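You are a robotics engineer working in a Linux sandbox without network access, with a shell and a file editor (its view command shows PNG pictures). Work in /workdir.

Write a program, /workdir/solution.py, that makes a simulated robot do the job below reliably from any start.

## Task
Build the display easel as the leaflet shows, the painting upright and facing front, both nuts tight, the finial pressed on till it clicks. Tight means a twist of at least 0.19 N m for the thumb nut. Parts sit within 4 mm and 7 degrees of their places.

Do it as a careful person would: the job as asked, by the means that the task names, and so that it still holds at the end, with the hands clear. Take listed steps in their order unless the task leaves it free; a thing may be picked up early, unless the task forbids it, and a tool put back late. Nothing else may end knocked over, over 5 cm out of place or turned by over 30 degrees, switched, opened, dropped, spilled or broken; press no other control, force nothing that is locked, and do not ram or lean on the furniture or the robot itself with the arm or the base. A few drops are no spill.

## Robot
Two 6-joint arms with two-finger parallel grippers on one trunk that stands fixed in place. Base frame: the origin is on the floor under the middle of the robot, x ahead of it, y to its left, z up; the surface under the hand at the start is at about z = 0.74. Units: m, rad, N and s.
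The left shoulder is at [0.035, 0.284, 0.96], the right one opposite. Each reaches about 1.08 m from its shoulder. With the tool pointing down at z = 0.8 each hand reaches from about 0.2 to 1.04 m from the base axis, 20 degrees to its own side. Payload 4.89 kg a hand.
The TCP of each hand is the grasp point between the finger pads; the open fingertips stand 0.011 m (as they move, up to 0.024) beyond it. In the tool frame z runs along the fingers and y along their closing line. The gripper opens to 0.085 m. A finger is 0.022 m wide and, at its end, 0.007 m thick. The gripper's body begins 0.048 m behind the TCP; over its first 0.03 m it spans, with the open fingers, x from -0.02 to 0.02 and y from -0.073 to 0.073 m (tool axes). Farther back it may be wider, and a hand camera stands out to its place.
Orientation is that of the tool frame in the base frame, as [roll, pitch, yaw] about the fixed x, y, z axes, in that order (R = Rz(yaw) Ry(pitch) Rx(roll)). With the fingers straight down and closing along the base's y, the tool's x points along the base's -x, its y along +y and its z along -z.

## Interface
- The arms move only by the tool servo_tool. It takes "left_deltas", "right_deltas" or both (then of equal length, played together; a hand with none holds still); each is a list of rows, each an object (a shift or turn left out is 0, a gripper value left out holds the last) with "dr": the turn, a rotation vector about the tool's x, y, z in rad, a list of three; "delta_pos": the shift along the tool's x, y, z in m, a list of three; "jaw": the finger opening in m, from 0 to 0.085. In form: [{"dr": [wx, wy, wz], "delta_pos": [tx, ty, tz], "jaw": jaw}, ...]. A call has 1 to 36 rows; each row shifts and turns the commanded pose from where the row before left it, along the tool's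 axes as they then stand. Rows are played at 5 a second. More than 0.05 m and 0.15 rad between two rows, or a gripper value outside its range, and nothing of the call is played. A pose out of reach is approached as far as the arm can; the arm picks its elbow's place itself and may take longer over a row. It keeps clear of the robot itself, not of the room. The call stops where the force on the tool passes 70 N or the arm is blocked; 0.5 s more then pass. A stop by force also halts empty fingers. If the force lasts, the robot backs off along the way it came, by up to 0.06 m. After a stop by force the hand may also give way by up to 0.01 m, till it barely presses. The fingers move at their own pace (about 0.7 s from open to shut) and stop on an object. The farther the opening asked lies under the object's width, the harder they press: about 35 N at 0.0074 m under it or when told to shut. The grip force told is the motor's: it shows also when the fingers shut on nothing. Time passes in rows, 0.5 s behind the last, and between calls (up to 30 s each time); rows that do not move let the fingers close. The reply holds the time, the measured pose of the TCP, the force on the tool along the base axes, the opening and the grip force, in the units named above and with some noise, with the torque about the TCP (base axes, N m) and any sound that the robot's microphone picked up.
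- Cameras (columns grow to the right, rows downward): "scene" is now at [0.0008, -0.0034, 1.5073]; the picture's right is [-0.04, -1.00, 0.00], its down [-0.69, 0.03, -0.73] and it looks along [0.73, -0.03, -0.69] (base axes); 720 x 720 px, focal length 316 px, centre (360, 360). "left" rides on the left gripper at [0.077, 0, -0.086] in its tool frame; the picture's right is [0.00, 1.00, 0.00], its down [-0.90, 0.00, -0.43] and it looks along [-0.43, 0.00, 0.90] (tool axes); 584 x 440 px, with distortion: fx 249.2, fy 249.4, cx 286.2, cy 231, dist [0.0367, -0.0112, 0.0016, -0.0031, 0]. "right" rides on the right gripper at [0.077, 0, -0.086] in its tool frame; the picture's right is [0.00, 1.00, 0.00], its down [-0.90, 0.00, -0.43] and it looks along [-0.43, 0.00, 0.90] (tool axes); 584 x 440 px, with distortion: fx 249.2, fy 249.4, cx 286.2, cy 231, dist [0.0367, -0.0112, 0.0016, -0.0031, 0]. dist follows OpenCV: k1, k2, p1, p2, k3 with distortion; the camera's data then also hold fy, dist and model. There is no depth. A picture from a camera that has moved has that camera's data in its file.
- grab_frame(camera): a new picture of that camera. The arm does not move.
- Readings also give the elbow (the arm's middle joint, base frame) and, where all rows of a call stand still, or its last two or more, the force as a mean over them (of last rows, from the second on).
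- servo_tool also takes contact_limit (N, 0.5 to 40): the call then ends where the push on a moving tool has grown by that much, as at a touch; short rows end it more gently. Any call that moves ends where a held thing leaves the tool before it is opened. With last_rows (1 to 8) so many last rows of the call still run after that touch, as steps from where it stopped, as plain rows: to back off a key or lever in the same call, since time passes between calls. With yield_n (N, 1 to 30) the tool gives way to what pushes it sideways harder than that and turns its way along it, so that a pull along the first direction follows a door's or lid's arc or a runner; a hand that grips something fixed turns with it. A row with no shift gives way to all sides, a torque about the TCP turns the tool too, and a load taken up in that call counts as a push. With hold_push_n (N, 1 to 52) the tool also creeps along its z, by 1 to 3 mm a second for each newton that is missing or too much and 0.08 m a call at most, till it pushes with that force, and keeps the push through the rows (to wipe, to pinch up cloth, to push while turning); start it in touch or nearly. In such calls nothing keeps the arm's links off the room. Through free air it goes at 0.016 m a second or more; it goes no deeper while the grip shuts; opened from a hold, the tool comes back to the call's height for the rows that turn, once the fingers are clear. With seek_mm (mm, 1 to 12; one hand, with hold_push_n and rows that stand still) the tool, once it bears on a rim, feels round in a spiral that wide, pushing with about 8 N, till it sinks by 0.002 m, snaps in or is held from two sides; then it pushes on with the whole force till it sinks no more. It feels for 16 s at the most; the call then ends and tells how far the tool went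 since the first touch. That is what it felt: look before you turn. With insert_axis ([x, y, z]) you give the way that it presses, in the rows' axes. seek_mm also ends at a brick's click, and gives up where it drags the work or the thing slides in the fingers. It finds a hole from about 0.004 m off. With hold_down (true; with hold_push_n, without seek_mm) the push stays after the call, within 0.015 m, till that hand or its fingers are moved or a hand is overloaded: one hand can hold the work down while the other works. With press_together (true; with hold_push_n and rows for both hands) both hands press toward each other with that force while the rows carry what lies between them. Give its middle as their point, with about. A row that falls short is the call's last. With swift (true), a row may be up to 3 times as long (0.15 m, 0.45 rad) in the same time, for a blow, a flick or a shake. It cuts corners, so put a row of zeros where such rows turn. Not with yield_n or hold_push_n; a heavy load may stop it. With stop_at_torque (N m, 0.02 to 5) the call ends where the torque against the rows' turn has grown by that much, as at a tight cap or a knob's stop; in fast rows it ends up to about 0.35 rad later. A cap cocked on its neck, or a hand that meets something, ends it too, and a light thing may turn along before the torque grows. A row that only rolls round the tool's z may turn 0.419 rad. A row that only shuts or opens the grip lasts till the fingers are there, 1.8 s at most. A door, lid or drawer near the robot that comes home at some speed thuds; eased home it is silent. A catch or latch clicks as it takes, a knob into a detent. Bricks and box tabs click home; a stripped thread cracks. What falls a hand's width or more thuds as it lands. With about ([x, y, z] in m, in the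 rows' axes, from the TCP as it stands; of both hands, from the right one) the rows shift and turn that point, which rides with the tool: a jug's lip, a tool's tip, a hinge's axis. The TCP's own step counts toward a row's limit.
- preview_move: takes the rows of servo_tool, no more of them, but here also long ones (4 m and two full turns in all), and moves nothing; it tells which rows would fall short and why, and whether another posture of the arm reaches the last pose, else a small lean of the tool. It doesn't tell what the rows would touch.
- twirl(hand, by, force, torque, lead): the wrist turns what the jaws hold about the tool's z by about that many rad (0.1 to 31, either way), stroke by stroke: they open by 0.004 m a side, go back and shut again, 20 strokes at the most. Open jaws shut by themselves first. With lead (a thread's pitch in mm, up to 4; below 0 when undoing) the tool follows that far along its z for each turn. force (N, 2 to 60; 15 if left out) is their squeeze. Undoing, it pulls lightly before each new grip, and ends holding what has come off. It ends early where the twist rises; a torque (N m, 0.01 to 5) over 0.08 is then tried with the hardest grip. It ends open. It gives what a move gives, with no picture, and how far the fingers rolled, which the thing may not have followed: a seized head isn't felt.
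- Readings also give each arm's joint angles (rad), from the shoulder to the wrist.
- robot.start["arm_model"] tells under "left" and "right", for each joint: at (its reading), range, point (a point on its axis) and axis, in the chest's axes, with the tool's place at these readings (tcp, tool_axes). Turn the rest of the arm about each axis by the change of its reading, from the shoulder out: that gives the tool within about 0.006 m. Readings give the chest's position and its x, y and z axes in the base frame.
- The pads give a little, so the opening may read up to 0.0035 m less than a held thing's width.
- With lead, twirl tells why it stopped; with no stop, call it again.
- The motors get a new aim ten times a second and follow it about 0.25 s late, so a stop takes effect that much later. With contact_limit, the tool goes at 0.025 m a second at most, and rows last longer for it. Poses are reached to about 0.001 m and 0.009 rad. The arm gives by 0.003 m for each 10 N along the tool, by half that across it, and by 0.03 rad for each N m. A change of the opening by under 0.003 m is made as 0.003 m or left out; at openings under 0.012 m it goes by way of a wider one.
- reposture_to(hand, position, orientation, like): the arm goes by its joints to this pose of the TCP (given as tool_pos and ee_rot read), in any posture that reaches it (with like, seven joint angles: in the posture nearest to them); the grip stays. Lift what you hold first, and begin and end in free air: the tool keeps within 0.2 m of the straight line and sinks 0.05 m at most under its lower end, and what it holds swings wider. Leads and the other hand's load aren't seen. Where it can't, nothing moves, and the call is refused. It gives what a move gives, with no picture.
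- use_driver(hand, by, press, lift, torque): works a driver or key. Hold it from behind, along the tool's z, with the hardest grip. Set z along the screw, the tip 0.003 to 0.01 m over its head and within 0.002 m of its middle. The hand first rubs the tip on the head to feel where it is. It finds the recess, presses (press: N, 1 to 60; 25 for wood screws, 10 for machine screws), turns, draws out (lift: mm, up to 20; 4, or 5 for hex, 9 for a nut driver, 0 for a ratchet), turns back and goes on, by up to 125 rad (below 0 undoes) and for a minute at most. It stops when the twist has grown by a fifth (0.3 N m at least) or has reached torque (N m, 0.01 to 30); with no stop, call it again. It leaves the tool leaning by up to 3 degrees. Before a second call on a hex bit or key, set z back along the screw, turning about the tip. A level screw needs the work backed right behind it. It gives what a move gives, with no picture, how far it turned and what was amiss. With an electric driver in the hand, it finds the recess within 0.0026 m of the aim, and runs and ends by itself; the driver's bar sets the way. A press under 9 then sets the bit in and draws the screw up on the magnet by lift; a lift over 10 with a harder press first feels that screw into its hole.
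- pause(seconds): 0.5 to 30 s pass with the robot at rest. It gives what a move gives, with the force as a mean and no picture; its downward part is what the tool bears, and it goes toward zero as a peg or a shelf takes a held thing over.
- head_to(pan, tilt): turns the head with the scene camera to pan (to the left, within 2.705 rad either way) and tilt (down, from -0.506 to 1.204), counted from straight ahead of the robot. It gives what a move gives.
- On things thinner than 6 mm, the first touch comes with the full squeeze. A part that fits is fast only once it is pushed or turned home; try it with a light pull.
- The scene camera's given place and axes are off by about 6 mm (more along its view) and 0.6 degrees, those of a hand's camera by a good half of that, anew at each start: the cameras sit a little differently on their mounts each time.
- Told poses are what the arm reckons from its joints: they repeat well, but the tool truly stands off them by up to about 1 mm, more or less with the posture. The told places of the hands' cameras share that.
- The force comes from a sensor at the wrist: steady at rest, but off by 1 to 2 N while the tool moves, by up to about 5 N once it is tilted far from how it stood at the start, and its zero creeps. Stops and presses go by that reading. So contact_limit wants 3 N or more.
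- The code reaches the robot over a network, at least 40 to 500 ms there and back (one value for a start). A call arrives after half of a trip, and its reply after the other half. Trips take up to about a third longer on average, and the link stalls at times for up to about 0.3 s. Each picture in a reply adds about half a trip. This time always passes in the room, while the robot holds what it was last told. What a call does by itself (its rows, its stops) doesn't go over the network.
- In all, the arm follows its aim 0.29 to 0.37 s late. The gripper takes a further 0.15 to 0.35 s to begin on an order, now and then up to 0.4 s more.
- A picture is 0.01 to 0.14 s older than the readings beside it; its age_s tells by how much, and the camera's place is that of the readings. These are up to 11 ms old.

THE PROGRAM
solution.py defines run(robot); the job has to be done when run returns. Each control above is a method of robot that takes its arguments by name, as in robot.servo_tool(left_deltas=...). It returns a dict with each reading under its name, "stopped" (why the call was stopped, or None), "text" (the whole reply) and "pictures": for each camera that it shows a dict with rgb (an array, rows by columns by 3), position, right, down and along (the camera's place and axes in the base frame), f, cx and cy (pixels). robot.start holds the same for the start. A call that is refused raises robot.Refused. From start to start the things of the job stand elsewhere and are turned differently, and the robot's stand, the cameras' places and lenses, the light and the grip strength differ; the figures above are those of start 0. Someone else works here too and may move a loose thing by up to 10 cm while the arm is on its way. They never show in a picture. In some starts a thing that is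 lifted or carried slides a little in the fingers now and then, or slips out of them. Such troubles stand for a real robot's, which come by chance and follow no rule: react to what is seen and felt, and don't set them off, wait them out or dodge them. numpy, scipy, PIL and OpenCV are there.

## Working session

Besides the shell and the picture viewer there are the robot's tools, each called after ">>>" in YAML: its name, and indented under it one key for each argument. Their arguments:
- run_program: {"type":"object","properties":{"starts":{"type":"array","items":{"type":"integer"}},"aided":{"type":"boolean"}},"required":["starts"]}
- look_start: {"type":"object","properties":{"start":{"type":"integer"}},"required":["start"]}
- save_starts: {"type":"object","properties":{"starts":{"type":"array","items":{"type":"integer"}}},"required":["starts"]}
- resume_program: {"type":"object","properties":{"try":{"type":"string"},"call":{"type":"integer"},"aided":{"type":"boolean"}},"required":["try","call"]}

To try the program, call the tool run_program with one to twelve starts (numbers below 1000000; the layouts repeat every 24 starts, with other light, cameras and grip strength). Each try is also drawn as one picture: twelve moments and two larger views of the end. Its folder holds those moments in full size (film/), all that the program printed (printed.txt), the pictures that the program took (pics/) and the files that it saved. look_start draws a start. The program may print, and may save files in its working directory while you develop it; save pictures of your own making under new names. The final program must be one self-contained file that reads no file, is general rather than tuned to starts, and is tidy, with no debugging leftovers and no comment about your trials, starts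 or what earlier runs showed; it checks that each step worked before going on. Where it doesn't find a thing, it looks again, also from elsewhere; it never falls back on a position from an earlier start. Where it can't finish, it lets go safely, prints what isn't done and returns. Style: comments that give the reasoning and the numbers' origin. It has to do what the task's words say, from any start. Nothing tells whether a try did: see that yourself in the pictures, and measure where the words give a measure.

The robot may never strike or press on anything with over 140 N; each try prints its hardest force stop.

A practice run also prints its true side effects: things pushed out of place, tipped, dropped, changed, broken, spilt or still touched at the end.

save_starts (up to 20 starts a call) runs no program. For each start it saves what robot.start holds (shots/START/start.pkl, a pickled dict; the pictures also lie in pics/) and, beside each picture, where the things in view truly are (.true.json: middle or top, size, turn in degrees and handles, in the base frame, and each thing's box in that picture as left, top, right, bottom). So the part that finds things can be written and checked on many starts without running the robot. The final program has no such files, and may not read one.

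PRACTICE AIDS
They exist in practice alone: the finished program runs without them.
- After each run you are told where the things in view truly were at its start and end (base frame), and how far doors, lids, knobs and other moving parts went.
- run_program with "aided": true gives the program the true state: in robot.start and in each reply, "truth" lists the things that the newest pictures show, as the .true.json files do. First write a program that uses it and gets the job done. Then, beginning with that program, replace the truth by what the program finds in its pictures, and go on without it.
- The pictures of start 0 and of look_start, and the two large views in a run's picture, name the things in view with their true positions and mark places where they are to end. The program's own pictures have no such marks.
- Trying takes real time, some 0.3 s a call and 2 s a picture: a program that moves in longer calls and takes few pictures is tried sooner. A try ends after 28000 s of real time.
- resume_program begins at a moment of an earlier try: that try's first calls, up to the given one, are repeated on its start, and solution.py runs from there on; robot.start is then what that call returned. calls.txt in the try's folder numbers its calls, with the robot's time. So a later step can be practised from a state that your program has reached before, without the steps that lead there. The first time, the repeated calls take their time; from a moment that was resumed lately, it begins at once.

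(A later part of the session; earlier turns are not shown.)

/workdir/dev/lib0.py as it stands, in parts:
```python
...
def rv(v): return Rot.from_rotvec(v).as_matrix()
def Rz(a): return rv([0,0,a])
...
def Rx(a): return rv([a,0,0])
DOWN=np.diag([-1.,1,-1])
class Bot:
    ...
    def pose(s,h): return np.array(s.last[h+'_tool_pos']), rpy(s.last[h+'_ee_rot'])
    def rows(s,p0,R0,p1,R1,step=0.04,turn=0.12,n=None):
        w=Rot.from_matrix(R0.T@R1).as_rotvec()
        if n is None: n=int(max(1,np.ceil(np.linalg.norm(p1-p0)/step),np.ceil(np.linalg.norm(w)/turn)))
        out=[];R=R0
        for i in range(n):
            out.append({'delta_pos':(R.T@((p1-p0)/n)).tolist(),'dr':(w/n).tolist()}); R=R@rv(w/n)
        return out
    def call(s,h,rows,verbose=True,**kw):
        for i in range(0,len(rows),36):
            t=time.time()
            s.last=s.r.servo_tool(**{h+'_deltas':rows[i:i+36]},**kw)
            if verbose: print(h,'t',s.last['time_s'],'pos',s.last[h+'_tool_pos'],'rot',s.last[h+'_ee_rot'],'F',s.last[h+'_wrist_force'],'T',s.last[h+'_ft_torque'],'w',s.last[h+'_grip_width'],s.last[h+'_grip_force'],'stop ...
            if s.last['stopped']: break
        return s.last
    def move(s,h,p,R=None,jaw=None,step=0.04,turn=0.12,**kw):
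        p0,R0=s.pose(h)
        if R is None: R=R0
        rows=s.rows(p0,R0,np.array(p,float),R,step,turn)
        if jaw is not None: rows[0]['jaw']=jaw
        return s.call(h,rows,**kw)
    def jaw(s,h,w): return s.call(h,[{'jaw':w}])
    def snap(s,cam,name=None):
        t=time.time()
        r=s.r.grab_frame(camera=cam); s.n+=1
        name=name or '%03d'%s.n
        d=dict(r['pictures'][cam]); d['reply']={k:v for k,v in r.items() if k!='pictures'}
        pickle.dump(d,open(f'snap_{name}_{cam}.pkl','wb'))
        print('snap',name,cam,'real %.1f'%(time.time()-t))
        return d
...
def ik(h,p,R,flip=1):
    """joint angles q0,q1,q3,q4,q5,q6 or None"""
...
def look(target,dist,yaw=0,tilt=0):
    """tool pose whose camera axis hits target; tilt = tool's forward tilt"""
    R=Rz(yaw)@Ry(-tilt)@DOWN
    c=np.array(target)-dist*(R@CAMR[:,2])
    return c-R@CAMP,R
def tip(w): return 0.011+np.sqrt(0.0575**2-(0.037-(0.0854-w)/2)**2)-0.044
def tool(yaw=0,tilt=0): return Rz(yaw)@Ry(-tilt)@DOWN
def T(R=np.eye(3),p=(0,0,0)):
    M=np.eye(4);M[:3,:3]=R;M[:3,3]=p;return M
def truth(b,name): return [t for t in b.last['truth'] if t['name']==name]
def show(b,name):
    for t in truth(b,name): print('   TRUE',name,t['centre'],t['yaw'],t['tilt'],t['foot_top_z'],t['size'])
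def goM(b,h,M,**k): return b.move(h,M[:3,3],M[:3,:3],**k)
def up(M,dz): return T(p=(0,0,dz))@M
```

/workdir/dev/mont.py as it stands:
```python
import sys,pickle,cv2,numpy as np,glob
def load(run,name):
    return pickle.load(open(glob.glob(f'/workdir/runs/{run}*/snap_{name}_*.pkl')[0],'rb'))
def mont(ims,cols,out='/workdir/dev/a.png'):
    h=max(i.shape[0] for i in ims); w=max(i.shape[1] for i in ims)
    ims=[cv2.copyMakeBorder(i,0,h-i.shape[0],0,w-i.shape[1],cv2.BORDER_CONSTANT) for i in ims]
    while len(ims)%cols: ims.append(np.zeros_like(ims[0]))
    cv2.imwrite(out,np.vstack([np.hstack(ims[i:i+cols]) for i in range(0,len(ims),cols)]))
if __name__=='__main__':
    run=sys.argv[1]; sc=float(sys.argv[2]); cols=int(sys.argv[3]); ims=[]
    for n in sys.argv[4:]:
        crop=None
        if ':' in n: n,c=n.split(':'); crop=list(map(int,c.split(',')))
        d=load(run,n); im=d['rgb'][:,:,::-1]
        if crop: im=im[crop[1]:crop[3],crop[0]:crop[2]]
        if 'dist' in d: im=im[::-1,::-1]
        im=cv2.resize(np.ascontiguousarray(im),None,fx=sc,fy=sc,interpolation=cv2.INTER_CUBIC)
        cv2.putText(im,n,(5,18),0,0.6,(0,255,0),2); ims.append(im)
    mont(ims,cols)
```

View /workdir/dev/a.png

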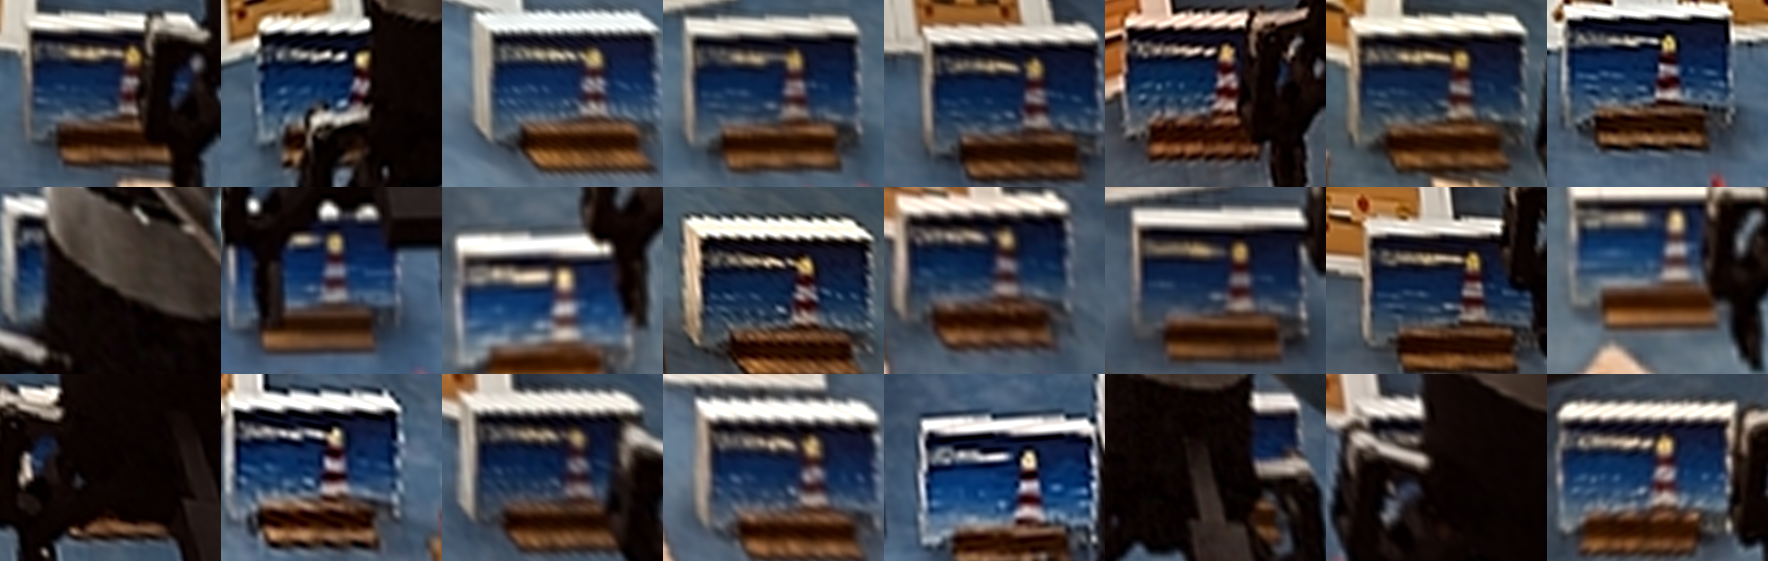

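```bash
cd /workdir; cat > solution.py <<'E'
import sys; sys.path.insert(0,'/workdir/dev')
from lib0 import *
def run(robot):
    b=Bot(robot); L='left'; H='right'
    def st():
        show(b,'lighthouse painting'); show(b,'canvas holder')
    t=truth(b,'lighthouse painting')[0]
    P=T(Rz(np.radians(t['yaw'])),t['centre'][:2]+[0.746])
    b.move(L,[0.6,0.3,1.0],DOWN)
    p,R=look((P@[0.05,0,0.02,1])[:3],0.28,0.9,0.7); print(ik(H,p,R)); b.move(H,p,R); b.snap(H,'holder')
    G=T(tool(np.pi,0),[0.043,0,0.102-0.02+tip(0.017)])
    def lean(th,piv): return T(p=piv)@T(Rx(th))@T(p=-np.array(piv))
    top=[0,0,0.092]
    for th in range(0,50,2):
        M=P@lean(np.radians(th),top)@G; q=ik(H,M[:3,3]+[0,0,0.02],M[:3,:3])
        if q is not None and q[2]>0.2: break
    th0=np.radians(th); print('approach lean',th)
    for th in range(0,50,2):
        M2=P@lean(np.radians(th),[0,-0.01,0])@G; q=ik(H,M2[:3,3]+0.025*-M2[:3,2],M2[:3,:3])
        if q is not None and q[2]>0.2: break
    th1=np.radians(th); print('final lean',th)
    p,R=look((P@[0,0,0.04,1])[:3],0.36,-0.6,0.7); print(ik(L,p,R)); 
    A=P@lean(th0,top)@G
    goM(b,H,T(p=(-0.04,0,0.05))@A,jaw=0.06)
    b.move(L,p,R)
    goM(b,H,T(p=(-0.005,0,0.02))@A)
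    goM(b,H,A,contact_limit=5); b.snap(L,'a'); st()
    b.jaw(H,0.036); b.snap(L,'b'); st()
    mid=T(rv(Rot.from_matrix(M2[:3,:3]@A[:3,:3].T).as_rotvec()/2)@A[:3,:3],(A[:3,3]+M2[:3,3])/2)
    goM(b,H,mid,contact_limit=8); b.snap(L,'c'); st()
    goM(b,H,M2,contact_limit=8); b.snap(L,'d'); st()
    if b.last['stopped']: return
    b.jaw(H,0.0); b.snap(L,'e'); b.snap(H,'eH'); st()
    goM(b,H,M2@T(p=(0,0,-0.012)),step=0.004); b.snap(L,'f'); st()
    goM(b,H,M2@T(p=(0,0,-0.03)),step=0.004); b.snap(L,'g'); st()
    goM(b,H,T(p=(-0.1,0,0.03))@M2@T(p=(0,0,-0.03))); b.snap(L,'h'); st()
E
```

```text
(no output)
```

>>> run_program:
  starts: [20]
  aided: true

```text
start 20: the program ran to its end; ended at 35 s after 23 calls; force stops 0; side effects: hf painting is still touched; picture: runs/008_start20/film.png
truly, at the start (base frame, m): easel base middle [0.81, 0.058, 0.756], turned -3.0 degrees; easel upright middle [0.806, 0.186, 0.747], turned -79.0 degrees; easel upright middle [0.871, 0.257, 0.747], turned -94.0 degrees; easel mast middle [0.95, 0.314, 0.747], turned -87.0 degrees; ledge peg middle [0.938, -0.329, 0.751], turned -55.0 degrees; ledge peg middle [0.965, -0.368, 0.751], turned -55.0 degrees; easel ledge middle [0.774, -0.173, 0.751], turned -98.0 degrees; lighthouse painting middle [1.092, -0.26, 0.797], turned -92.0 degrees; canvas clamp middle [1.0, -0.203, 0.752], turned -5.0 degrees; easel top rail middle [0.856, -0.27, 0.746], turned -89.0 degrees; thumb nut middle [0.709, 0.419, 0.747], turned -143.0 degrees; thumb nut middle [1.049, 0.371, 0.747], turned 176.0 degrees; mast finial middle [0.895, 0.401, 0.754], turned -95.0 degrees
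truly, at the end (base frame, m): easel base middle [0.81, 0.058, 0.756], turned -3.0 degrees; easel upright middle [0.806, 0.186, 0.747], turned -79.0 degrees; easel upright middle [0.871, 0.257, 0.747], turned -94.0 degrees; ledge peg middle [0.938, -0.329, 0.751], turned -55.0 degrees; ledge peg middle [0.965, -0.368, 0.751], turned -55.0 degrees; easel ledge middle [0.774, -0.173, 0.751], turned -98.0 degrees; lighthouse painting middle [0.961, -0.259, 0.857], turned -92.0 degrees; canvas clamp middle [1.0, -0.203, 0.752], turned -5.0 degrees; easel top rail middle [0.856, -0.27, 0.746], turned -89.0 degrees; peg rest middle [0.948, -0.352, 0.745], turned -55.0 degrees; canvas holder middle [1.088, -0.26, 0.752], turned -92.0 degrees; display easel leaflet middle [1.197, 0.064, 0.873], turned -90.0 degrees
UE canvas holder [1.092, -0.26, 0.752] -92.0 0 [0.74, 0.764] [0.1, 0.06, 0.024]
right t 21.2 pos [1.0668, -0.3023, 0.8487] rot [-2.667, 0.007, -1.606] F [0.8, 0.9, -0.6] T [-0.13, 0.01, -0.09] w 0.0364 0.0 stop None q [-0.016, 1.353, 0.0, 0.305, 2.133, 1.574, -1.552] real 1.3
snap c left real 1.2
   TRUE lighthouse painting [1.087, -0.26, 0.798] -92.0 97 [0.746, 0.849] [0.152, 0.102, 0.017]
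   TRUE canvas holder [1.092, -0.26, 0.752] -92.0 0 [0.74, 0.764] [0.1, 0.06, 0.024]
right t 23.4 pos [1.0502, -0.3007, 0.8495] rot [-2.759, -0.005, -1.606] F [1.3, 0.6, 0.2] T [-0.08, 0.13, -0.06] w 0.0364 0.3 stop None q [-0.012, 1.342, 0.0, 0.278, 2.002, 1.583, -1.552] real 1.4
snap d left real 1.2
   TRUE lighthouse painting [1.078, -0.259, 0.799] -92.0 107 [0.748, 0.851] [0.152, 0.102, 0.017]
   TRUE canvas holder [1.09, -0.26, 0.755] -92.0 5 [0.74, 0.77] [0.1, 0.06, 0.024]
right t 25.7 pos [1.05, -0.3011, 0.8487] rot [-2.759, -0.005, -1.606] F [1.0, 0.9, 0.7] T [-0.14, 0.15, -0.07] w 0.0115 31.0 stop None q [-0.012, 1.344, 0.0, 0.278, 2.002, 1.585, -1.552] real 1.6
snap e left real 1.5
snap eH right real 1.7
   TRUE lighthouse painting [1.071, -0.259, 0.799] -92.0 112 [0.749, 0.85] [0.152, 0.102, 0.017]
   TRUE canvas holder [1.088, -0.26, 0.752] -92.0 0 [0.74, 0.764] [0.1, 0.06, 0.024]
right t 28.4 pos [1.0453, -0.3014, 0.8597] rot [-2.761, 0.004, -1.606] F [1.0, 0.5, -1.3] T [-0.09, 0.08, -0.07] w 0.0115 30.5 stop None q [-0.014, 1.3, 0.0, 0.337, 2.019, 1.576, -1.552] real 2.5
snap f left real 1.5
   TRUE lighthouse painting [1.067, -0.259, 0.811] -92.0 112 [0.76, 0.862] [0.152, 0.102, 0.017]
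   TRUE canvas holder [1.088, -0.26, 0.752] -92.0 0 [0.74, 0.764] [0.1, 0.06, 0.024]
right t 30.9 pos [1.0389, -0.301, 0.8757] rot [-2.759, -0.007, -1.606] F [1.8, 0.9, -1.6] T [-0.15, 0.16, -0.07] w 0.0115 30.7 stop None q [-0.012, 1.251, 0.0, 0.396, 2.03, 1.587, -1.552] real 2.9
snap g left real 2.1
   TRUE lighthouse painting [1.06, -0.259, 0.826] -92.0 112 [0.775, 0.877] [0.152, 0.102, 0.017]
   TRUE canvas holder [1.088, -0.26, 0.752] -92.0 0 [0.74, 0.764] [0.1, 0.06, 0.024]
right t 33.8 pos [0.9398, -0.3012, 0.9061] rot [-2.754, 0.002, -1.605] F [1.2, 1.2, -1.1] T [-0.19, 0.08, -0.09] w 0.0115 31.0 stop None q [-0.016, 0.878, 0.0, 1.054, 2.32, 1.576, -1.552] real 4.3
snap h left real 1.7
   TRUE lighthouse painting [0.961, -0.259, 0.857] -92.0 112 [0.807, 0.908] [0.152, 0.102, 0.017]
   TRUE canvas holder [1.088, -0.26, 0.752] -92.0 0 [0.74, 0.764] [0.1, 0.06, 0.024]
```

```bash
cd /workdir; cut -c1-170 runs/008*/printed.txt | grep -v snap; python3 dev/mont.py 008 1.6 4 holder:140,110,440,330 a:140,130,440,350 b:140,130,440,350 d:140,130,440,350 e:140,130,440,350 f:140,130,440,350 g:140,130,440,350 h:140,130,440,350
```

```text
left t 1.6 pos [0.6002, 0.2998, 1.0001] rot [3.14, -0.002, 3.14] F [-0.3, 0.1, -0.4] T [-0.01, -0.03, -0.01] w 0.0851 0.1 stop None q [-0.024, 0.166, 0.0, 1.763, 1.927, 1
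[-0.301   1.101   0.8104  2.2069  0.9264 -1.1018]
right t 5.9 pos [1.0035, -0.4182, 0.866] rot [3.138, 0.696, -2.243] F [0.4, 1.1, -0.9] T [-0.07, -0.08, -0.05] w 0.0851 0.1 stop None q [-0.298, 1.103, 0.0, 0.801, 2.197,
approach lean 32
final lean 22
[ 0.4199  1.1917  0.5782  2.4618  1.4552 -0.1383]
right t 9.0 pos [1.0421, -0.3037, 0.9011] rot [-2.578, 0.003, -1.608] F [1.4, -0.4, -1.0] T [0.04, 0.04, 0.01] w 0.0605 0.0 stop None q [-0.016, 1.131, 0.0, 0.668, 2.361,
left t 12.9 pos [0.916, -0.1389, 0.9186] rot [3.14, 0.696, 2.543] F [1.0, 1.4, 1.6] T [-0.07, 0.21, -0.13] w 0.0851 0.0 stop None q [0.421, 1.192, 0.0, 0.574, 2.454, 1.45
right t 15.1 pos [1.0778, -0.303, 0.8691] rot [-2.58, 0.003, -1.608] F [1.4, 0.3, -0.3] T [-0.03, 0.11, -0.05] w 0.0605 0.0 stop None q [-0.014, 1.328, 0.0, 0.349, 2.239,
right t 16.8 pos [1.0822, -0.3031, 0.8503] rot [-2.586, -0.007, -1.599] F [1.3, 0.8, 0.3] T [-0.09, 0.15, -0.08] w 0.0605 0.1 stop None q [-0.014, 1.384, 0.0, 0.278, 2.21
   TRUE lighthouse painting [1.092, -0.26, 0.797] -92.0 90 [0.746, 0.848] [0.152, 0.102, 0.017]
   TRUE canvas holder [1.092, -0.26, 0.752] -92.0 0 [0.74, 0.764] [0.1, 0.06, 0.024]
right t 19.1 pos [1.0822, -0.3031, 0.8503] rot [-2.586, -0.007, -1.599] F [1.2, 0.7, 0.1] T [-0.1, 0.11, -0.08] w 0.0364 0.0 stop None q [-0.014, 1.384, 0.0, 0.278, 2.218
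   TRUE lighthouse painting [1.092, -0.26, 0.797] -92.0 90 [0.746, 0.848] [0.152, 0.102, 0.017]
   TRUE canvas holder [1.092, -0.26, 0.752] -92.0 0 [0.74, 0.764] [0.1, 0.06, 0.024]
right t 21.2 pos [1.0668, -0.3023, 0.8487] rot [-2.667, 0.007, -1.606] F [0.8, 0.9, -0.6] T [-0.13, 0.01, -0.09] w 0.0364 0.0 stop None q [-0.016, 1.353, 0.0, 0.305, 2.13
   TRUE lighthouse painting [1.087, -0.26, 0.798] -92.0 97 [0.746, 0.849] [0.152, 0.102, 0.017]
   TRUE canvas holder [1.092, -0.26, 0.752] -92.0 0 [0.74, 0.764] [0.1, 0.06, 0.024]
right t 23.4 pos [1.0502, -0.3007, 0.8495] rot [-2.759, -0.005, -1.606] F [1.3, 0.6, 0.2] T [-0.08, 0.13, -0.06] w 0.0364 0.3 stop None q [-0.012, 1.342, 0.0, 0.278, 2.00
   TRUE lighthouse painting [1.078, -0.259, 0.799] -92.0 107 [0.748, 0.851] [0.152, 0.102, 0.017]
   TRUE canvas holder [1.09, -0.26, 0.755] -92.0 5 [0.74, 0.77] [0.1, 0.06, 0.024]
right t 25.7 pos [1.05, -0.3011, 0.8487] rot [-2.759, -0.005, -1.606] F [1.0, 0.9, 0.7] T [-0.14, 0.15, -0.07] w 0.0115 31.0 stop None q [-0.012, 1.344, 0.0, 0.278, 2.002
   TRUE lighthouse painting [1.071, -0.259, 0.799] -92.0 112 [0.749, 0.85] [0.152, 0.102, 0.017]
   TRUE canvas holder [1.088, -0.26, 0.752] -92.0 0 [0.74, 0.764] [0.1, 0.06, 0.024]
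right t 28.4 pos [1.0453, -0.3014, 0.8597] rot [-2.761, 0.004, -1.606] F [1.0, 0.5, -1.3] T [-0.09, 0.08, -0.07] w 0.0115 30.5 stop None q [-0.014, 1.3, 0.0, 0.337, 2.019
   TRUE lighthouse painting [1.067, -0.259, 0.811] -92.0 112 [0.76, 0.862] [0.152, 0.102, 0.017]
   TRUE canvas holder [1.088, -0.26, 0.752] -92.0 0 [0.74, 0.764] [0.1, 0.06, 0.024]
right t 30.9 pos [1.0389, -0.301, 0.8757] rot [-2.759, -0.007, -1.606] F [1.8, 0.9, -1.6] T [-0.15, 0.16, -0.07] w 0.0115 30.7 stop None q [-0.012, 1.251, 0.0, 0.396, 2.0
   TRUE lighthouse painting [1.06, -0.259, 0.826] -92.0 112 [0.775, 0.877] [0.152, 0.102, 0.017]
   TRUE canvas holder [1.088, -0.26, 0.752] -92.0 0 [0.74, 0.764] [0.1, 0.06, 0.024]
right t 33.8 pos [0.9398, -0.3012, 0.9061] rot [-2.754, 0.002, -1.605] F [1.2, 1.2, -1.1] T [-0.19, 0.08, -0.09] w 0.0115 31.0 stop None q [-0.016, 0.878, 0.0, 1.054, 2.3
   TRUE lighthouse painting [0.961, -0.259, 0.857] -92.0 112 [0.807, 0.908] [0.152, 0.102, 0.017]
   TRUE canvas holder [1.088, -0.26, 0.752] -92.0 0 [0.74, 0.764] [0.1, 0.06, 0.024]
```

View /workdir/dev/a.png

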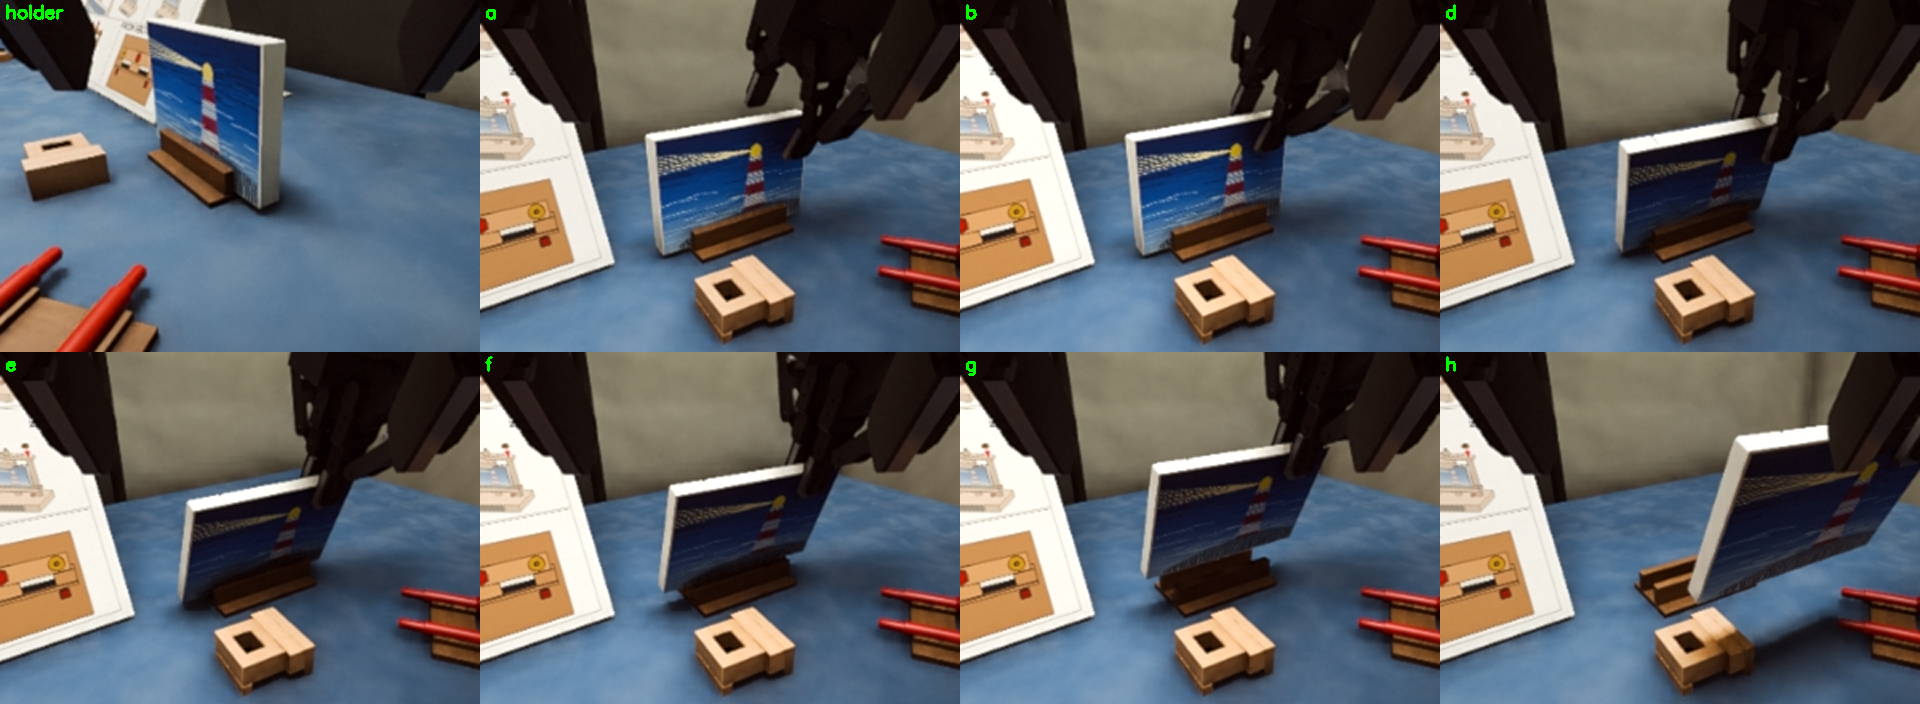

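```bash
cd /workdir; cat >> dev/lib0.py <<'E'
def _call(s,h,rows,verbose=True,**kw):
    for i in range(0,len(rows),36):
        s.last=r=s.r.servo_tool(**{h+'_deltas':rows[i:i+36]},**kw)
        if verbose: s.say(h)
        if r['stopped']: break
    return s.last
def _say(s,h):
    r=s.last
    extra={k:v for k,v in r.items() if not(k.startswith(('left','right','chest','head')) or k in('text','truth','pictures','time_s','stopped'))}
    if r['stopped'] or extra or s.loud: print(h[0],r['time_s'],r[h+'_tool_pos'],'F',r[h+'_wrist_force'],'T',r[h+'_ft_torque'],'w',r[h+'_grip_width'],r[h+'_grip_force'],r['stopped'] or '',extra or '')
Bot.call=_call; Bot.say=_say; Bot.loud=True
def path(b,h,Ms,step=0.049,turn=0.145,jaw=None,**kw):
    p0,R0=b.pose(h); rows=[]
    for M in Ms:
        q=ik(h,M[:3,3],M[:3,:3])
        if q is None: print('!! unreachable',M[:3,3])
        rows+=b.rows(p0,R0,M[:3,3],M[:3,:3],step,turn); p0,R0=M[:3,3],M[:3,:3]
    if jaw is not None: rows[0]['jaw']=jaw
    return b.call(h,rows,**kw)
def cur(b,h):
    p,R=b.pose(h); return T(R,p)
def lookM(*a,**k):
    p,R=look(*a,**k); return T(R,p)
def flat(t,z=0.74): return T(Rz(np.radians(t['yaw'])),t['centre'][:2]+[z])
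def cornergrip(yaw,a,corner,w):
    R=tool(yaw,a); return T(R,np.array(corner)-R@np.array([0.011*np.sign(round(a,3)),0,tip(w)]))
inv=np.linalg.inv
E
cat > solution.py <<'E'
import sys; sys.path.insert(0,'/workdir/dev')
from lib0 import *
def run(robot):
    b=Bot(robot); L='left'; H='right'
    tr=lambda n:[t for t in robot.start['truth'] if t['name']==n]
    B=flat(tr('easel base')[0])
    G=cornergrip(0,np.radians(35),[-0.0033,0.0537,0.023],0.043)
    path(b,L,[up(B@G,0.06),up(B@G,0.012)],jaw=0.0495)
    path(b,L,[B@G],contact_limit=5); b.jaw(L,0)
    B2=T(Rz(-np.pi/2),[0.74,-0.02,0.74])
    path(b,L,[up(B@G,0.04),up(B2@G,0.04),up(B2@G,0.008)],step=0.03)
    path(b,L,[up(B2@G,-0.002)],contact_limit=6); b.jaw(L,0.0495)
    path(b,L,[up(B2@G,0.1)]); b.snap(L,'base'); show(b,'easel base')
    E=flat(truth(b,'easel base')[0])@T(p=(0,0.025,0))
    posts=[(tr('easel upright')[0],0.085,0.11),(tr('easel mast')[0],0,0.119),(tr('easel upright')[1],-0.085,0.11)]
    for k,(t,u,half) in enumerate(posts):
        P=flat(t,0.747)@T(Rx(-np.pi/2))@T(p=(0,0,-half))
        Wg=flat(t,0.74)@cornergrip(np.pi/2,np.radians(-12),[0,0.148-half,0.0015],0.02)
        G=inv(P)@Wg
        path(b,L,[up(cur(b,L),0.03),up(Wg,0.12),up(Wg,0.015)],jaw=0.034); b.snap(L,f'post{k}a')
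        path(b,L,[Wg],contact_limit=5); b.jaw(L,0); b.snap(L,f'post{k}b')
        S=E@T(p=(u,0,0.032))
        A=up(S@G,0.012)
        path(b,L,[up(Wg,0.08),T(p=(-0.08,0.05,0.09))@A,T(p=(-0.06,0,0.03))@A,A])
        path(b,H,[lookM((S@[0,0,0.03,1])[:3],0.22,np.radians(70),0.7)])
        b.snap(H,f'post{k}c'); b.snap(L,f'post{k}d'); show(b,t['name'])
        path(b,L,[up(S@G,-0.035)],contact_limit=8); b.snap(H,f'post{k}e'); show(b,t['name'])
        b.jaw(L,0.04)
        path(b,L,[cur(b,L)@T(p=(0,0,-0.06))]); b.snap(H,f'post{k}f'); show(b,t['name'])
        path(b,L,[T(p=(-0.02,0.2,0.03))@cur(b,L)])
E
```

```text
(no output)
```

>>> run_program:
  starts: [0]
  aided: true

```text
start 0: the program ran to its end; ended at 90 s after 53 calls; force stops 0; side effects: hf upright is still touched; picture: runs/009_start0/film.png
truly, at the start (base frame, m): easel base middle [0.78, -0.03, 0.756], turned 13.0 degrees; easel upright middle [0.732, 0.135, 0.747], turned -86.0 degrees; easel upright middle [0.766, 0.222, 0.747], turned -71.0 degrees; easel mast middle [0.874, 0.306, 0.747], turned -91.0 degrees; ledge peg middle [0.97, -0.345, 0.751], turned -90.0 degrees; ledge peg middle [0.97, -0.393, 0.751], turned -90.0 degrees; easel ledge middle [0.713, -0.272, 0.751], turned -98.0 degrees; lighthouse painting middle [0.971, -0.204, 0.797], turned -83.0 degrees; canvas clamp middle [0.871, -0.219, 0.752], turned -85.0 degrees; easel top rail middle [0.794, -0.305, 0.746], turned -89.0 degrees; thumb nut middle [0.735, 0.353, 0.747], turned -45.0 degrees; thumb nut middle [0.831, 0.351, 0.747], turned -79.0 degrees; mast finial middle [1.026, 0.382, 0.754], turned -127.0 degrees
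truly, at the end (base frame, m): easel base middle [0.732, 0.04, 0.756], turned -83.0 degrees; easel upright middle [0.764, -0.037, 0.858], turned -83.0 degrees; easel upright middle [0.763, 0.064, 0.882], turned -89.0 degrees; easel mast middle [0.81, 0.314, 0.747], turned -93.0 degrees; easel ledge middle [0.713, -0.272, 0.751], turned -98.0 degrees; lighthouse painting middle [0.971, -0.204, 0.797], turned -83.0 degrees; canvas clamp middle [0.871, -0.219, 0.752], turned -85.0 degrees; easel top rail middle [0.794, -0.305, 0.746], turned -89.0 degrees; thumb nut middle [0.735, 0.353, 0.747], turned -45.0 degrees; thumb nut middle [0.831, 0.351, 0.747], turned -79.0 degrees; mast finial middle [1.026, 0.382, 0.754], turned -127.0 degrees; canvas holder middle [0.971, -0.204, 0.752], turned -83.0 degrees
ose now lies on the row's line, as far along as the tool got {'stopped in row 11 (left hand)': "the force on the tool changed by as much as was asked; the commanded pose now lies on the row's line, as far along as the tool got"}
snap post1e right real 1.7
   TRUE easel mast [0.81, 0.314, 0.747] -93.0 90 [0.74, 0.754] [0.02, 0.014, 0.238]
l 65.9 [0.7487, -0.0138, 0.8787] F [3.9, 6.3, 4.2] T [-0.2, 0.6, -0.57] w 0.0394 0.1  
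l 67.1 [0.6903, -0.0158, 0.8926] F [3.1, 3.1, 3.7] T [-0.1, 0.63, -0.43] w 0.0401 0.1  
snap post1f right real 1.2
   TRUE easel mast [0.81, 0.314, 0.747] -93.0 90 [0.74, 0.754] [0.02, 0.014, 0.238]
l 69.2 [0.67, 0.184, 0.9232] F [3.6, 3.3, 3.6] T [-0.11, 0.62, -0.46] w 0.0401 0.1  
l 73.1 [0.7971, 0.2327, 0.7827] F [0.6, -0.8, -0.8] T [0.13, 0.08, 0.02] w 0.034 0.1  
snap post2a left real 1.1
l 74.8 [0.797, 0.2331, 0.7678] F [0.2, -0.7, 0.1] T [0.11, 0.02, 0.02] w 0.034 0.0  
l 76.2 [0.7969, 0.2331, 0.7678] F [0.0, -1.0, 0.0] T [0.15, 0.03, 0.0] w 0.0201 35.2  
snap post2b left real 1.0
l 81.1 [0.742, 0.065, 0.9267] F [2.9, 2.6, 3.2] T [-0.11, 0.61, -0.4] w 0.0201 34.9  
r 82.3 [0.7357, -0.017, 0.8767] F [1.8, -2.7, 0.5] T [0.03, 0.25, -0.03] w 0.0853 0.4  
snap post2c right real 1.5
snap post2d left real 1.2
   TRUE easel upright [0.764, -0.037, 0.86] -84.0 4 [0.749, 0.97] [0.02, 0.014, 0.22]
   TRUE easel upright [0.763, 0.065, 0.894] -89.0 1 [0.784, 1.004] [0.02, 0.014, 0.22]
l 84.5 [0.7424, 0.0646, 0.9145] F [4.0, 3.2, 4.8] T [-0.14, 0.5, -0.5] w 0.0201 35.1 stopped in row 1 (left hand): the force on the tool changed by as much as was asked; the commanded pose now lies on the row's line, as far along as the tool got {'stopped in row 1 (left hand)': "the force on the tool changed by as much as was asked; the commanded pose now lies on the row's line, as far along as the tool got"}
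snap post2e right real 1.5
   TRUE easel upright [0.764, -0.037, 0.858] -83.0 3 [0.748, 0.969] [0.02, 0.014, 0.22]
   TRUE easel upright [0.763, 0.065, 0.882] -89.0 0 [0.772, 0.992] [0.02, 0.014, 0.22]
l 86.2 [0.7424, 0.0647, 0.9144] F [3.1, 3.5, 3.5] T [-0.1, 0.59, -0.48] w 0.0401 0.1  
l 87.4 [0.6845, 0.0646, 0.9271] F [3.5, 3.5, 3.6] T [-0.1, 0.61, -0.49] w 0.0401 0.0  
snap post2f right real 1.4
   TRUE easel upright [0.764, -0.037, 0.858] -83.0 3 [0.748, 0.969] [0.02, 0.014, 0.22]
   TRUE easel upright [0.763, 0.064, 0.882] -89.0 0 [0.772, 0.992] [0.02, 0.014, 0.22]
l 89.5 [0.6635, 0.263, 0.9582] F [3.2, 3.2, 3.3] T [-0.09, 0.55, -0.45] w 0.0401 0.0
```

```bash
cd /workdir; cut -c1-210 runs/009*/printed.txt | grep -v snap | head -48; tail -1 runs/009*/calls.txt; python3 dev/mont.py 009 1.05 3 post0b post0c post0d post1c post2c post2f
```

```text
l 2.6 [0.7615, 0.0208, 0.8007] F [1.7, 2.4, 1.6] T [-0.3, 0.3, -0.15] w 0.0493 0.2  
l 4.0 [0.7611, 0.0211, 0.787] F [1.8, 2.8, 3.7] T [-0.29, 0.29, -0.11] w 0.0493 0.1  
l 6.3 [0.7607, 0.021, 0.7861] F [2.9, 2.4, 1.6] T [-0.14, 0.34, -0.06] w 0.0428 33.4  
l 10.5 [0.794, -0.0133, 0.7958] F [0.7, -0.1, -5.8] T [0.19, -0.31, -0.05] w 0.0428 34.9  
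l 11.8 [0.7946, -0.0129, 0.7876] F [2.9, -2.1, -1.7] T [0.27, 0.09, 0.0] w 0.0428 34.7  
l 13.5 [0.7946, -0.0133, 0.7875] F [1.1, -0.8, 1.0] T [0.18, 0.11, -0.08] w 0.0496 0.1  
l 14.9 [0.7905, -0.0125, 0.8858] F [0.7, -0.8, 0.6] T [0.16, 0.08, -0.06] w 0.0496 0.1  
   TRUE easel base [0.741, -0.021, 0.756] -89.0 0 [0.74, 0.772] [0.24, 0.15, 0.032]
l 19.4 [0.7654, 0.1378, 0.7824] F [0.7, -1.0, -0.8] T [0.14, 0.1, 0.01] w 0.0343 0.1  
l 21.1 [0.7642, 0.1367, 0.7681] F [0.5, -1.2, -0.1] T [0.18, 0.07, 0.0] w 0.0343 0.1  
l 22.7 [0.7642, 0.1367, 0.7682] F [0.7, -1.3, 0.4] T [0.16, 0.06, -0.01] w 0.0201 34.5  
l 27.3 [0.7468, -0.1053, 0.9274] F [3.0, 3.1, 3.0] T [-0.1, 0.6, -0.46] w 0.0201 35.0  
r 30.2 [0.7374, -0.1869, 0.8768] F [0.9, 0.6, 1.8] T [-0.12, 0.24, 0.06] w 0.0853 0.1  
   TRUE easel upright [0.768, -0.105, 0.894] -90.0 0 [0.784, 1.004] [0.02, 0.014, 0.22]
   TRUE easel upright [0.766, 0.222, 0.747] -71.0 90 [0.74, 0.754] [0.02, 0.014, 0.22]
l 33.4 [0.7466, -0.1055, 0.8904] F [3.8, 3.1, 4.2] T [-0.11, 0.59, -0.45] w 0.0201 34.6 stopped in row 1 (left hand): the force on the tool changed by as much as was asked; the commanded pose now lies on the ro
   TRUE easel upright [0.767, -0.105, 0.858] -89.0 0 [0.748, 0.968] [0.02, 0.014, 0.22]
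   TRUE easel upright [0.766, 0.222, 0.747] -71.0 90 [0.74, 0.754] [0.02, 0.014, 0.22]
l 35.1 [0.7467, -0.1053, 0.8904] F [4.1, 4.5, 3.8] T [-0.15, 0.61, -0.51] w 0.0394 0.1  
l 36.3 [0.6882, -0.1069, 0.9026] F [3.3, 3.9, 3.4] T [-0.1, 0.57, -0.56] w 0.0401 0.0  
   TRUE easel upright [0.767, -0.106, 0.858] -89.0 0 [0.748, 0.968] [0.02, 0.014, 0.22]
   TRUE easel upright [0.766, 0.222, 0.747] -71.0 90 [0.74, 0.754] [0.02, 0.014, 0.22]
l 38.4 [0.6672, 0.0926, 0.9336] F [3.2, 3.2, 3.5] T [-0.1, 0.58, -0.44] w 0.0401 0.0  
l 42.4 [0.8975, 0.307, 0.7825] F [0.0, -0.7, -0.1] T [0.12, -0.04, 0.01] w 0.034 0.2  
l 43.9 [0.8979, 0.3067, 0.7791] F [0.6, -0.6, 0.4] T [0.14, 0.14, 0.0] w 0.034 0.3 stopped in row 1 (left hand): the force on the tool changed by as much as was asked; the commanded pose now lies on the row's l
l 45.6 [0.8973, 0.3066, 0.7798] F [1.8, -0.7, 2.5] T [0.11, 0.06, -0.01] w 0.0 25.0  
l 47.1 [0.896, 0.3036, 0.8463] F [0.2, -0.6, -1.3] T [0.09, 0.05, 0.0] w 0.0 28.2 stopped in row 3 (left hand): the held thing left the tool; the commanded pose is now the measured one {'stopped in row 3 (left 
r 48.3 [0.7364, -0.1008, 0.8773] F [0.4, 0.2, 1.7] T [-0.06, 0.18, 0.04] w 0.0853 0.1  
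   TRUE easel mast [0.81, 0.314, 0.747] -93.0 90 [0.74, 0.754] [0.02, 0.014, 0.238]
l 64.0 [0.7482, -0.0149, 0.8781] F [3.1, 3.0, 3.3] T [-0.09, 0.58, -0.42] w 0.0 28.2 stopped in row 11 (left hand): the force on the tool changed by as much as was asked; the commanded pose now lies on the row'
   TRUE easel mast [0.81, 0.314, 0.747] -93.0 90 [0.74, 0.754] [0.02, 0.014, 0.238]
l 65.9 [0.7487, -0.0138, 0.8787] F [3.9, 6.3, 4.2] T [-0.2, 0.6, -0.57] w 0.0394 0.1  
l 67.1 [0.6903, -0.0158, 0.8926] F [3.1, 3.1, 3.7] T [-0.1, 0.63, -0.43] w 0.0401 0.1  
   TRUE easel mast [0.81, 0.314, 0.747] -93.0 90 [0.74, 0.754] [0.02, 0.014, 0.238]
l 69.2 [0.67, 0.184, 0.9232] F [3.6, 3.3, 3.6] T [-0.11, 0.62, -0.46] w 0.0401 0.1  
l 73.1 [0.7971, 0.2327, 0.7827] F [0.6, -0.8, -0.8] T [0.13, 0.08, 0.02] w 0.034 0.1  
l 74.8 [0.797, 0.2331, 0.7678] F [0.2, -0.7, 0.1] T [0.11, 0.02, 0.02] w 0.034 0.0  
l 76.2 [0.7969, 0.2331, 0.7678] F [0.0, -1.0, 0.0] T [0.15, 0.03, 0.0] w 0.0201 35.2  
l 81.1 [0.742, 0.065, 0.9267] F [2.9, 2.6, 3.2] T [-0.11, 0.61, -0.4] w 0.0201 34.9  
r 82.3 [0.7357, -0.017, 0.8767] F [1.8, -2.7, 0.5] T [0.03, 0.25, -0.03] w 0.0853 0.4  
   TRUE easel upright [0.764, -0.037, 0.86] -84.0 4 [0.749, 0.97] [0.02, 0.014, 0.22]
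   TRUE easel upright [0.763, 0.065, 0.894] -89.0 1 [0.784, 1.004] [0.02, 0.014, 0.22]
l 84.5 [0.7424, 0.0646, 0.9145] F [4.0, 3.2, 4.8] T [-0.14, 0.5, -0.5] w 0.0201 35.1 stopped in row 1 (left hand): the force on the tool changed by as much as was asked; the commanded pose now lies on the row's
   TRUE easel upright [0.764, -0.037, 0.858] -83.0 3 [0.748, 0.969] [0.02, 0.014, 0.22]
   TRUE easel upright [0.763, 0.065, 0.882] -89.0 0 [0.772, 0.992] [0.02, 0.014, 0.22]
l 86.2 [0.7424, 0.0647, 0.9144] F [3.1, 3.5, 3.5] T [-0.1, 0.59, -0.48] w 0.0401 0.1  
l 87.4 [0.6845, 0.0646, 0.9271] F [3.5, 3.5, 3.6] T [-0.1, 0.61, -0.49] w 0.0401 0.0  
   TRUE easel upright [0.764, -0.037, 0.858] -83.0 3 [0.748, 0.969] [0.02, 0.014, 0.22]
53 89.5 s servo_tool
```

View /workdir/dev/a.png

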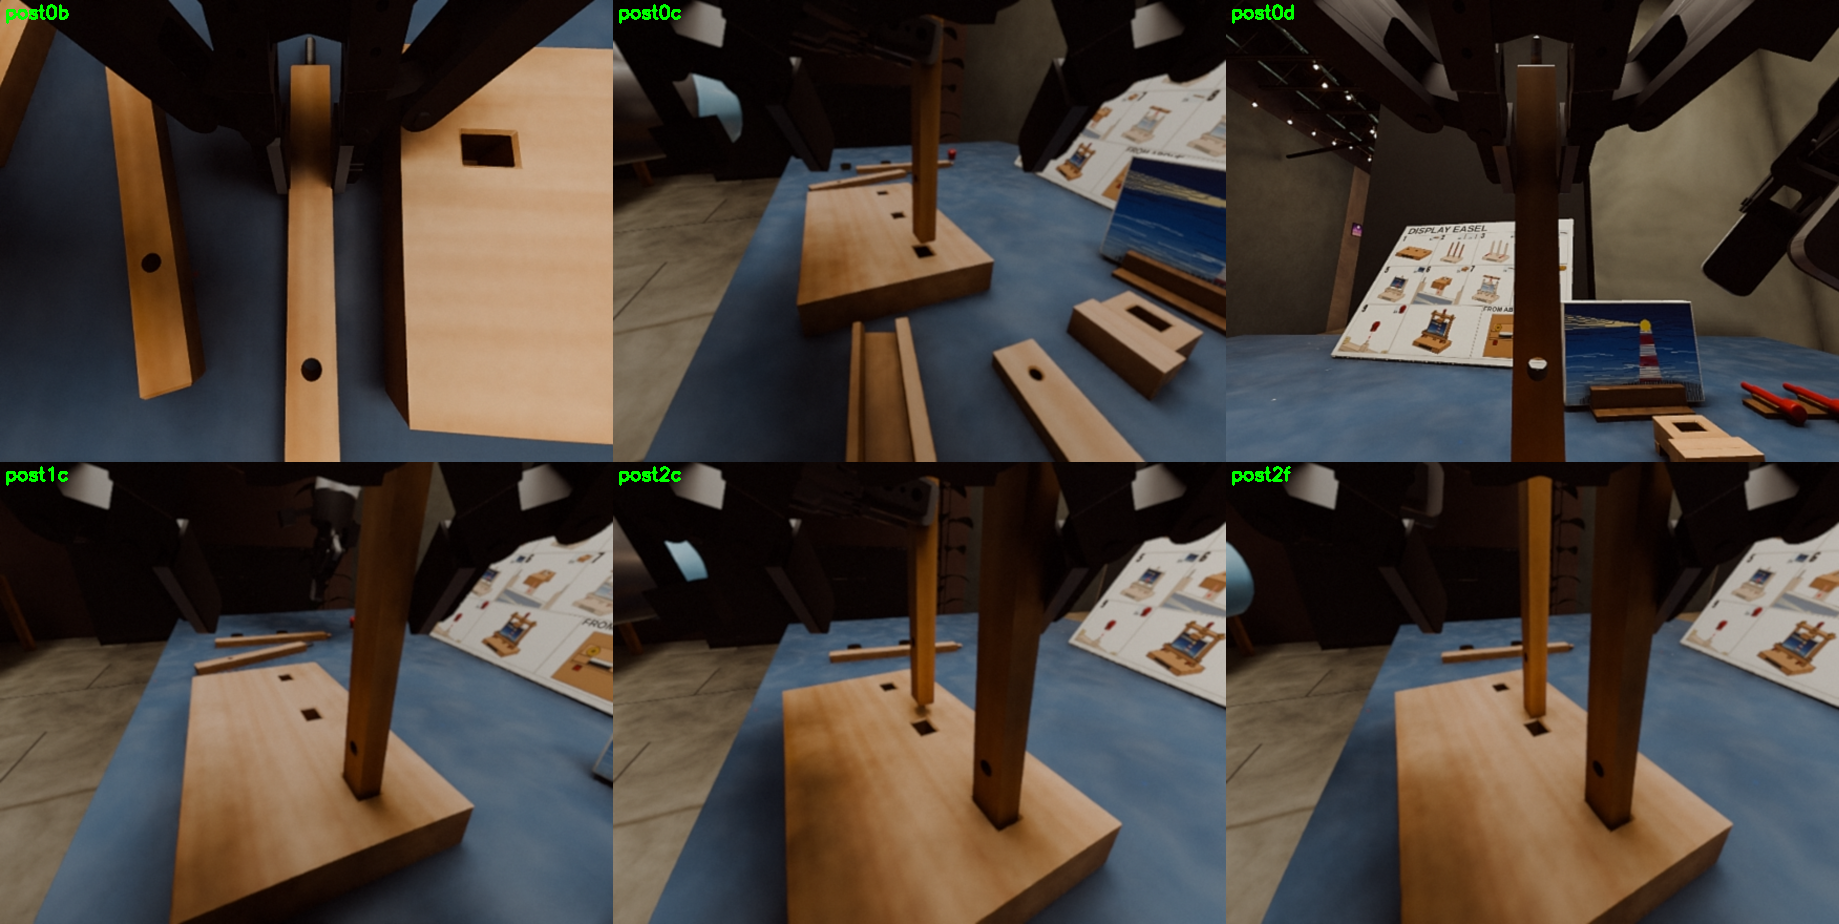

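```bash
cd /workdir; sed -n 18,24p runs/009*/calls.txt; cat >> dev/lib0.py <<'E'
def _say(s,h):
    r=s.last
    extra={k[:60]:str(v)[:160] for k,v in r.items() if not(k.startswith(('left','right','chest','head','stopped')) or k in('text','truth','pictures','time_s'))}
    if r['stopped'] or extra or s.loud: print(h[0],r['time_s'],r[h+'_tool_pos'],'F',r[h+'_wrist_force'],'w',r[h+'_grip_width'],(r['stopped'] or '')[:70],extra or '')
Bot.say=_say
def show(b,name):
    print('   TRUE',name,[(t['centre'],t['yaw'],t['tilt']) for t in truth(b,name)])
def fresh(b,cam='scene'):
    b.last['truth']=b.r.grab_frame(camera=cam)['truth']
def nearest(b,name,p): return min(truth(b,name),key=lambda t:np.linalg.norm(np.array(t['centre'][:2])-p[:2]))
_snap=Bot.snap
def snap(s,cam,name):
    r=s.r.grab_frame(camera=cam); s.last['truth']=r['truth']
    d=dict(r['pictures'][cam]); d['reply']={k:v for k,v in s.last.items() if k!='pictures'}
    pickle.dump(d,open(f'snap_{name}_{cam}.pkl','wb'))
Bot.snap=snap
E
cat > solution.py <<'E'
import sys; sys.path.insert(0,'/workdir/dev')
from lib0 import *
def run(robot):
    b=Bot(robot); L='left'; H='right'; b.loud=False
    path(b,H,[T(tool(1.2,0.7),[0.72,-0.33,0.95])]); fresh(b)
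    E=flat(truth(b,'easel base')[0])@T(p=(0,0.025,0))
    for k,(name,u,half) in enumerate([('easel mast',0,0.119),('easel upright',-0.085,0.11)]):
        for again in range(2):
            b.snap(L,f'post{k}a{again}'); fresh(b) if not again else None
            t=nearest(b,name,[0.8,0.3])
            P=flat(t,0.747)@T(Rx(-np.pi/2))@T(p=(0,0,-half))
            Wg=flat(t,0.74)@cornergrip(np.pi/2,np.radians(-12),[0,0.148-half,0.0015],0.02)
            path(b,L,[up(Wg,0.12),up(Wg,0.03)] if not again else [up(Wg,0.015)],jaw=0.034)
        G=inv(P)@Wg
        path(b,L,[Wg],contact_limit=5); b.jaw(L,0); b.snap(L,f'post{k}b')
        S=E@T(p=(u,0,0.032)); A=up(S@G,0.012)
        path(b,L,[up(Wg,0.08),T(p=(-0.08,0.05,0.09))@A,T(p=(-0.06,0,0.03))@A,A])
        b.snap(H,f'post{k}c'); show(b,name)
        path(b,L,[up(S@G,-0.035)],contact_limit=8); b.jaw(L,0.04)
        path(b,L,[cur(b,L)@T(p=(0,0,-0.06)),T(p=(-0.02,0.2,0.03))@cur(b,L)@T(p=(0,0,-0.06))]); b.snap(H,f'post{k}f'); show(b,name)
    path(b,L,[T(tool(-1.0,0.7),[0.66,0.2,0.87])])
    b.loud=True
    for k,u in enumerate((-0.085,0.085)):
        for again in range(2):
            b.snap(H,f'peg{k}a{again}'); fresh(b) if not again else None
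            t=nearest(b,'ledge peg',[0.97,-0.3])
            P=flat(t,0.751)
            Wg=P@cornergrip(np.pi/2,np.radians(30),[0,-0.0315,-0.007],0.016)
            path(b,H,[up(Wg,0.12),up(Wg,0.04)] if not again else [up(Wg,0.015)],jaw=0.03)
        G=inv(P)@Wg
        path(b,H,[Wg],contact_limit=5); b.jaw(H,0); b.snap(H,f'peg{k}b')
        S=E@T(p=(u,-0.007-0.0355,0.059))
        A=S@T(p=(0,-0.008,0))@G
        path(b,H,[up(Wg,0.1),T(p=(-0.06,-0.2,0.08))@A,T(p=(-0.05,0,0.02))@A,A]); b.snap(H,f'peg{k}c'); b.snap(L,f'peg{k}d'); show(b,'ledge peg'); show(b,'easel upright'); show(b,'easel base')
        path(b,H,[S@T(p=(0,0.025,0))@G],contact_limit=4); b.snap(H,f'peg{k}e'); b.snap(L,f'peg{k}f'); show(b,'ledge peg'); show(b,'easel base')
        print('travel',(inv(S)@cur(b,H)@inv(G))[:3,3])
        b.jaw(H,0.03)
        path(b,H,[cur(b,H)@T(p=(0,0,-0.05)),T(tool(0,0.3),[0.66,-0.3,0.9])]); b.snap(L,f'peg{k}g'); show(b,'ledge peg')
E
```

```text
18 33.4 s servo_tool
19 33.6 s grab_frame
20 35.1 s servo_tool
21 36.3 s servo_tool
22 36.5 s grab_frame
23 38.4 s servo_tool
24 42.4 s servo_tool
```

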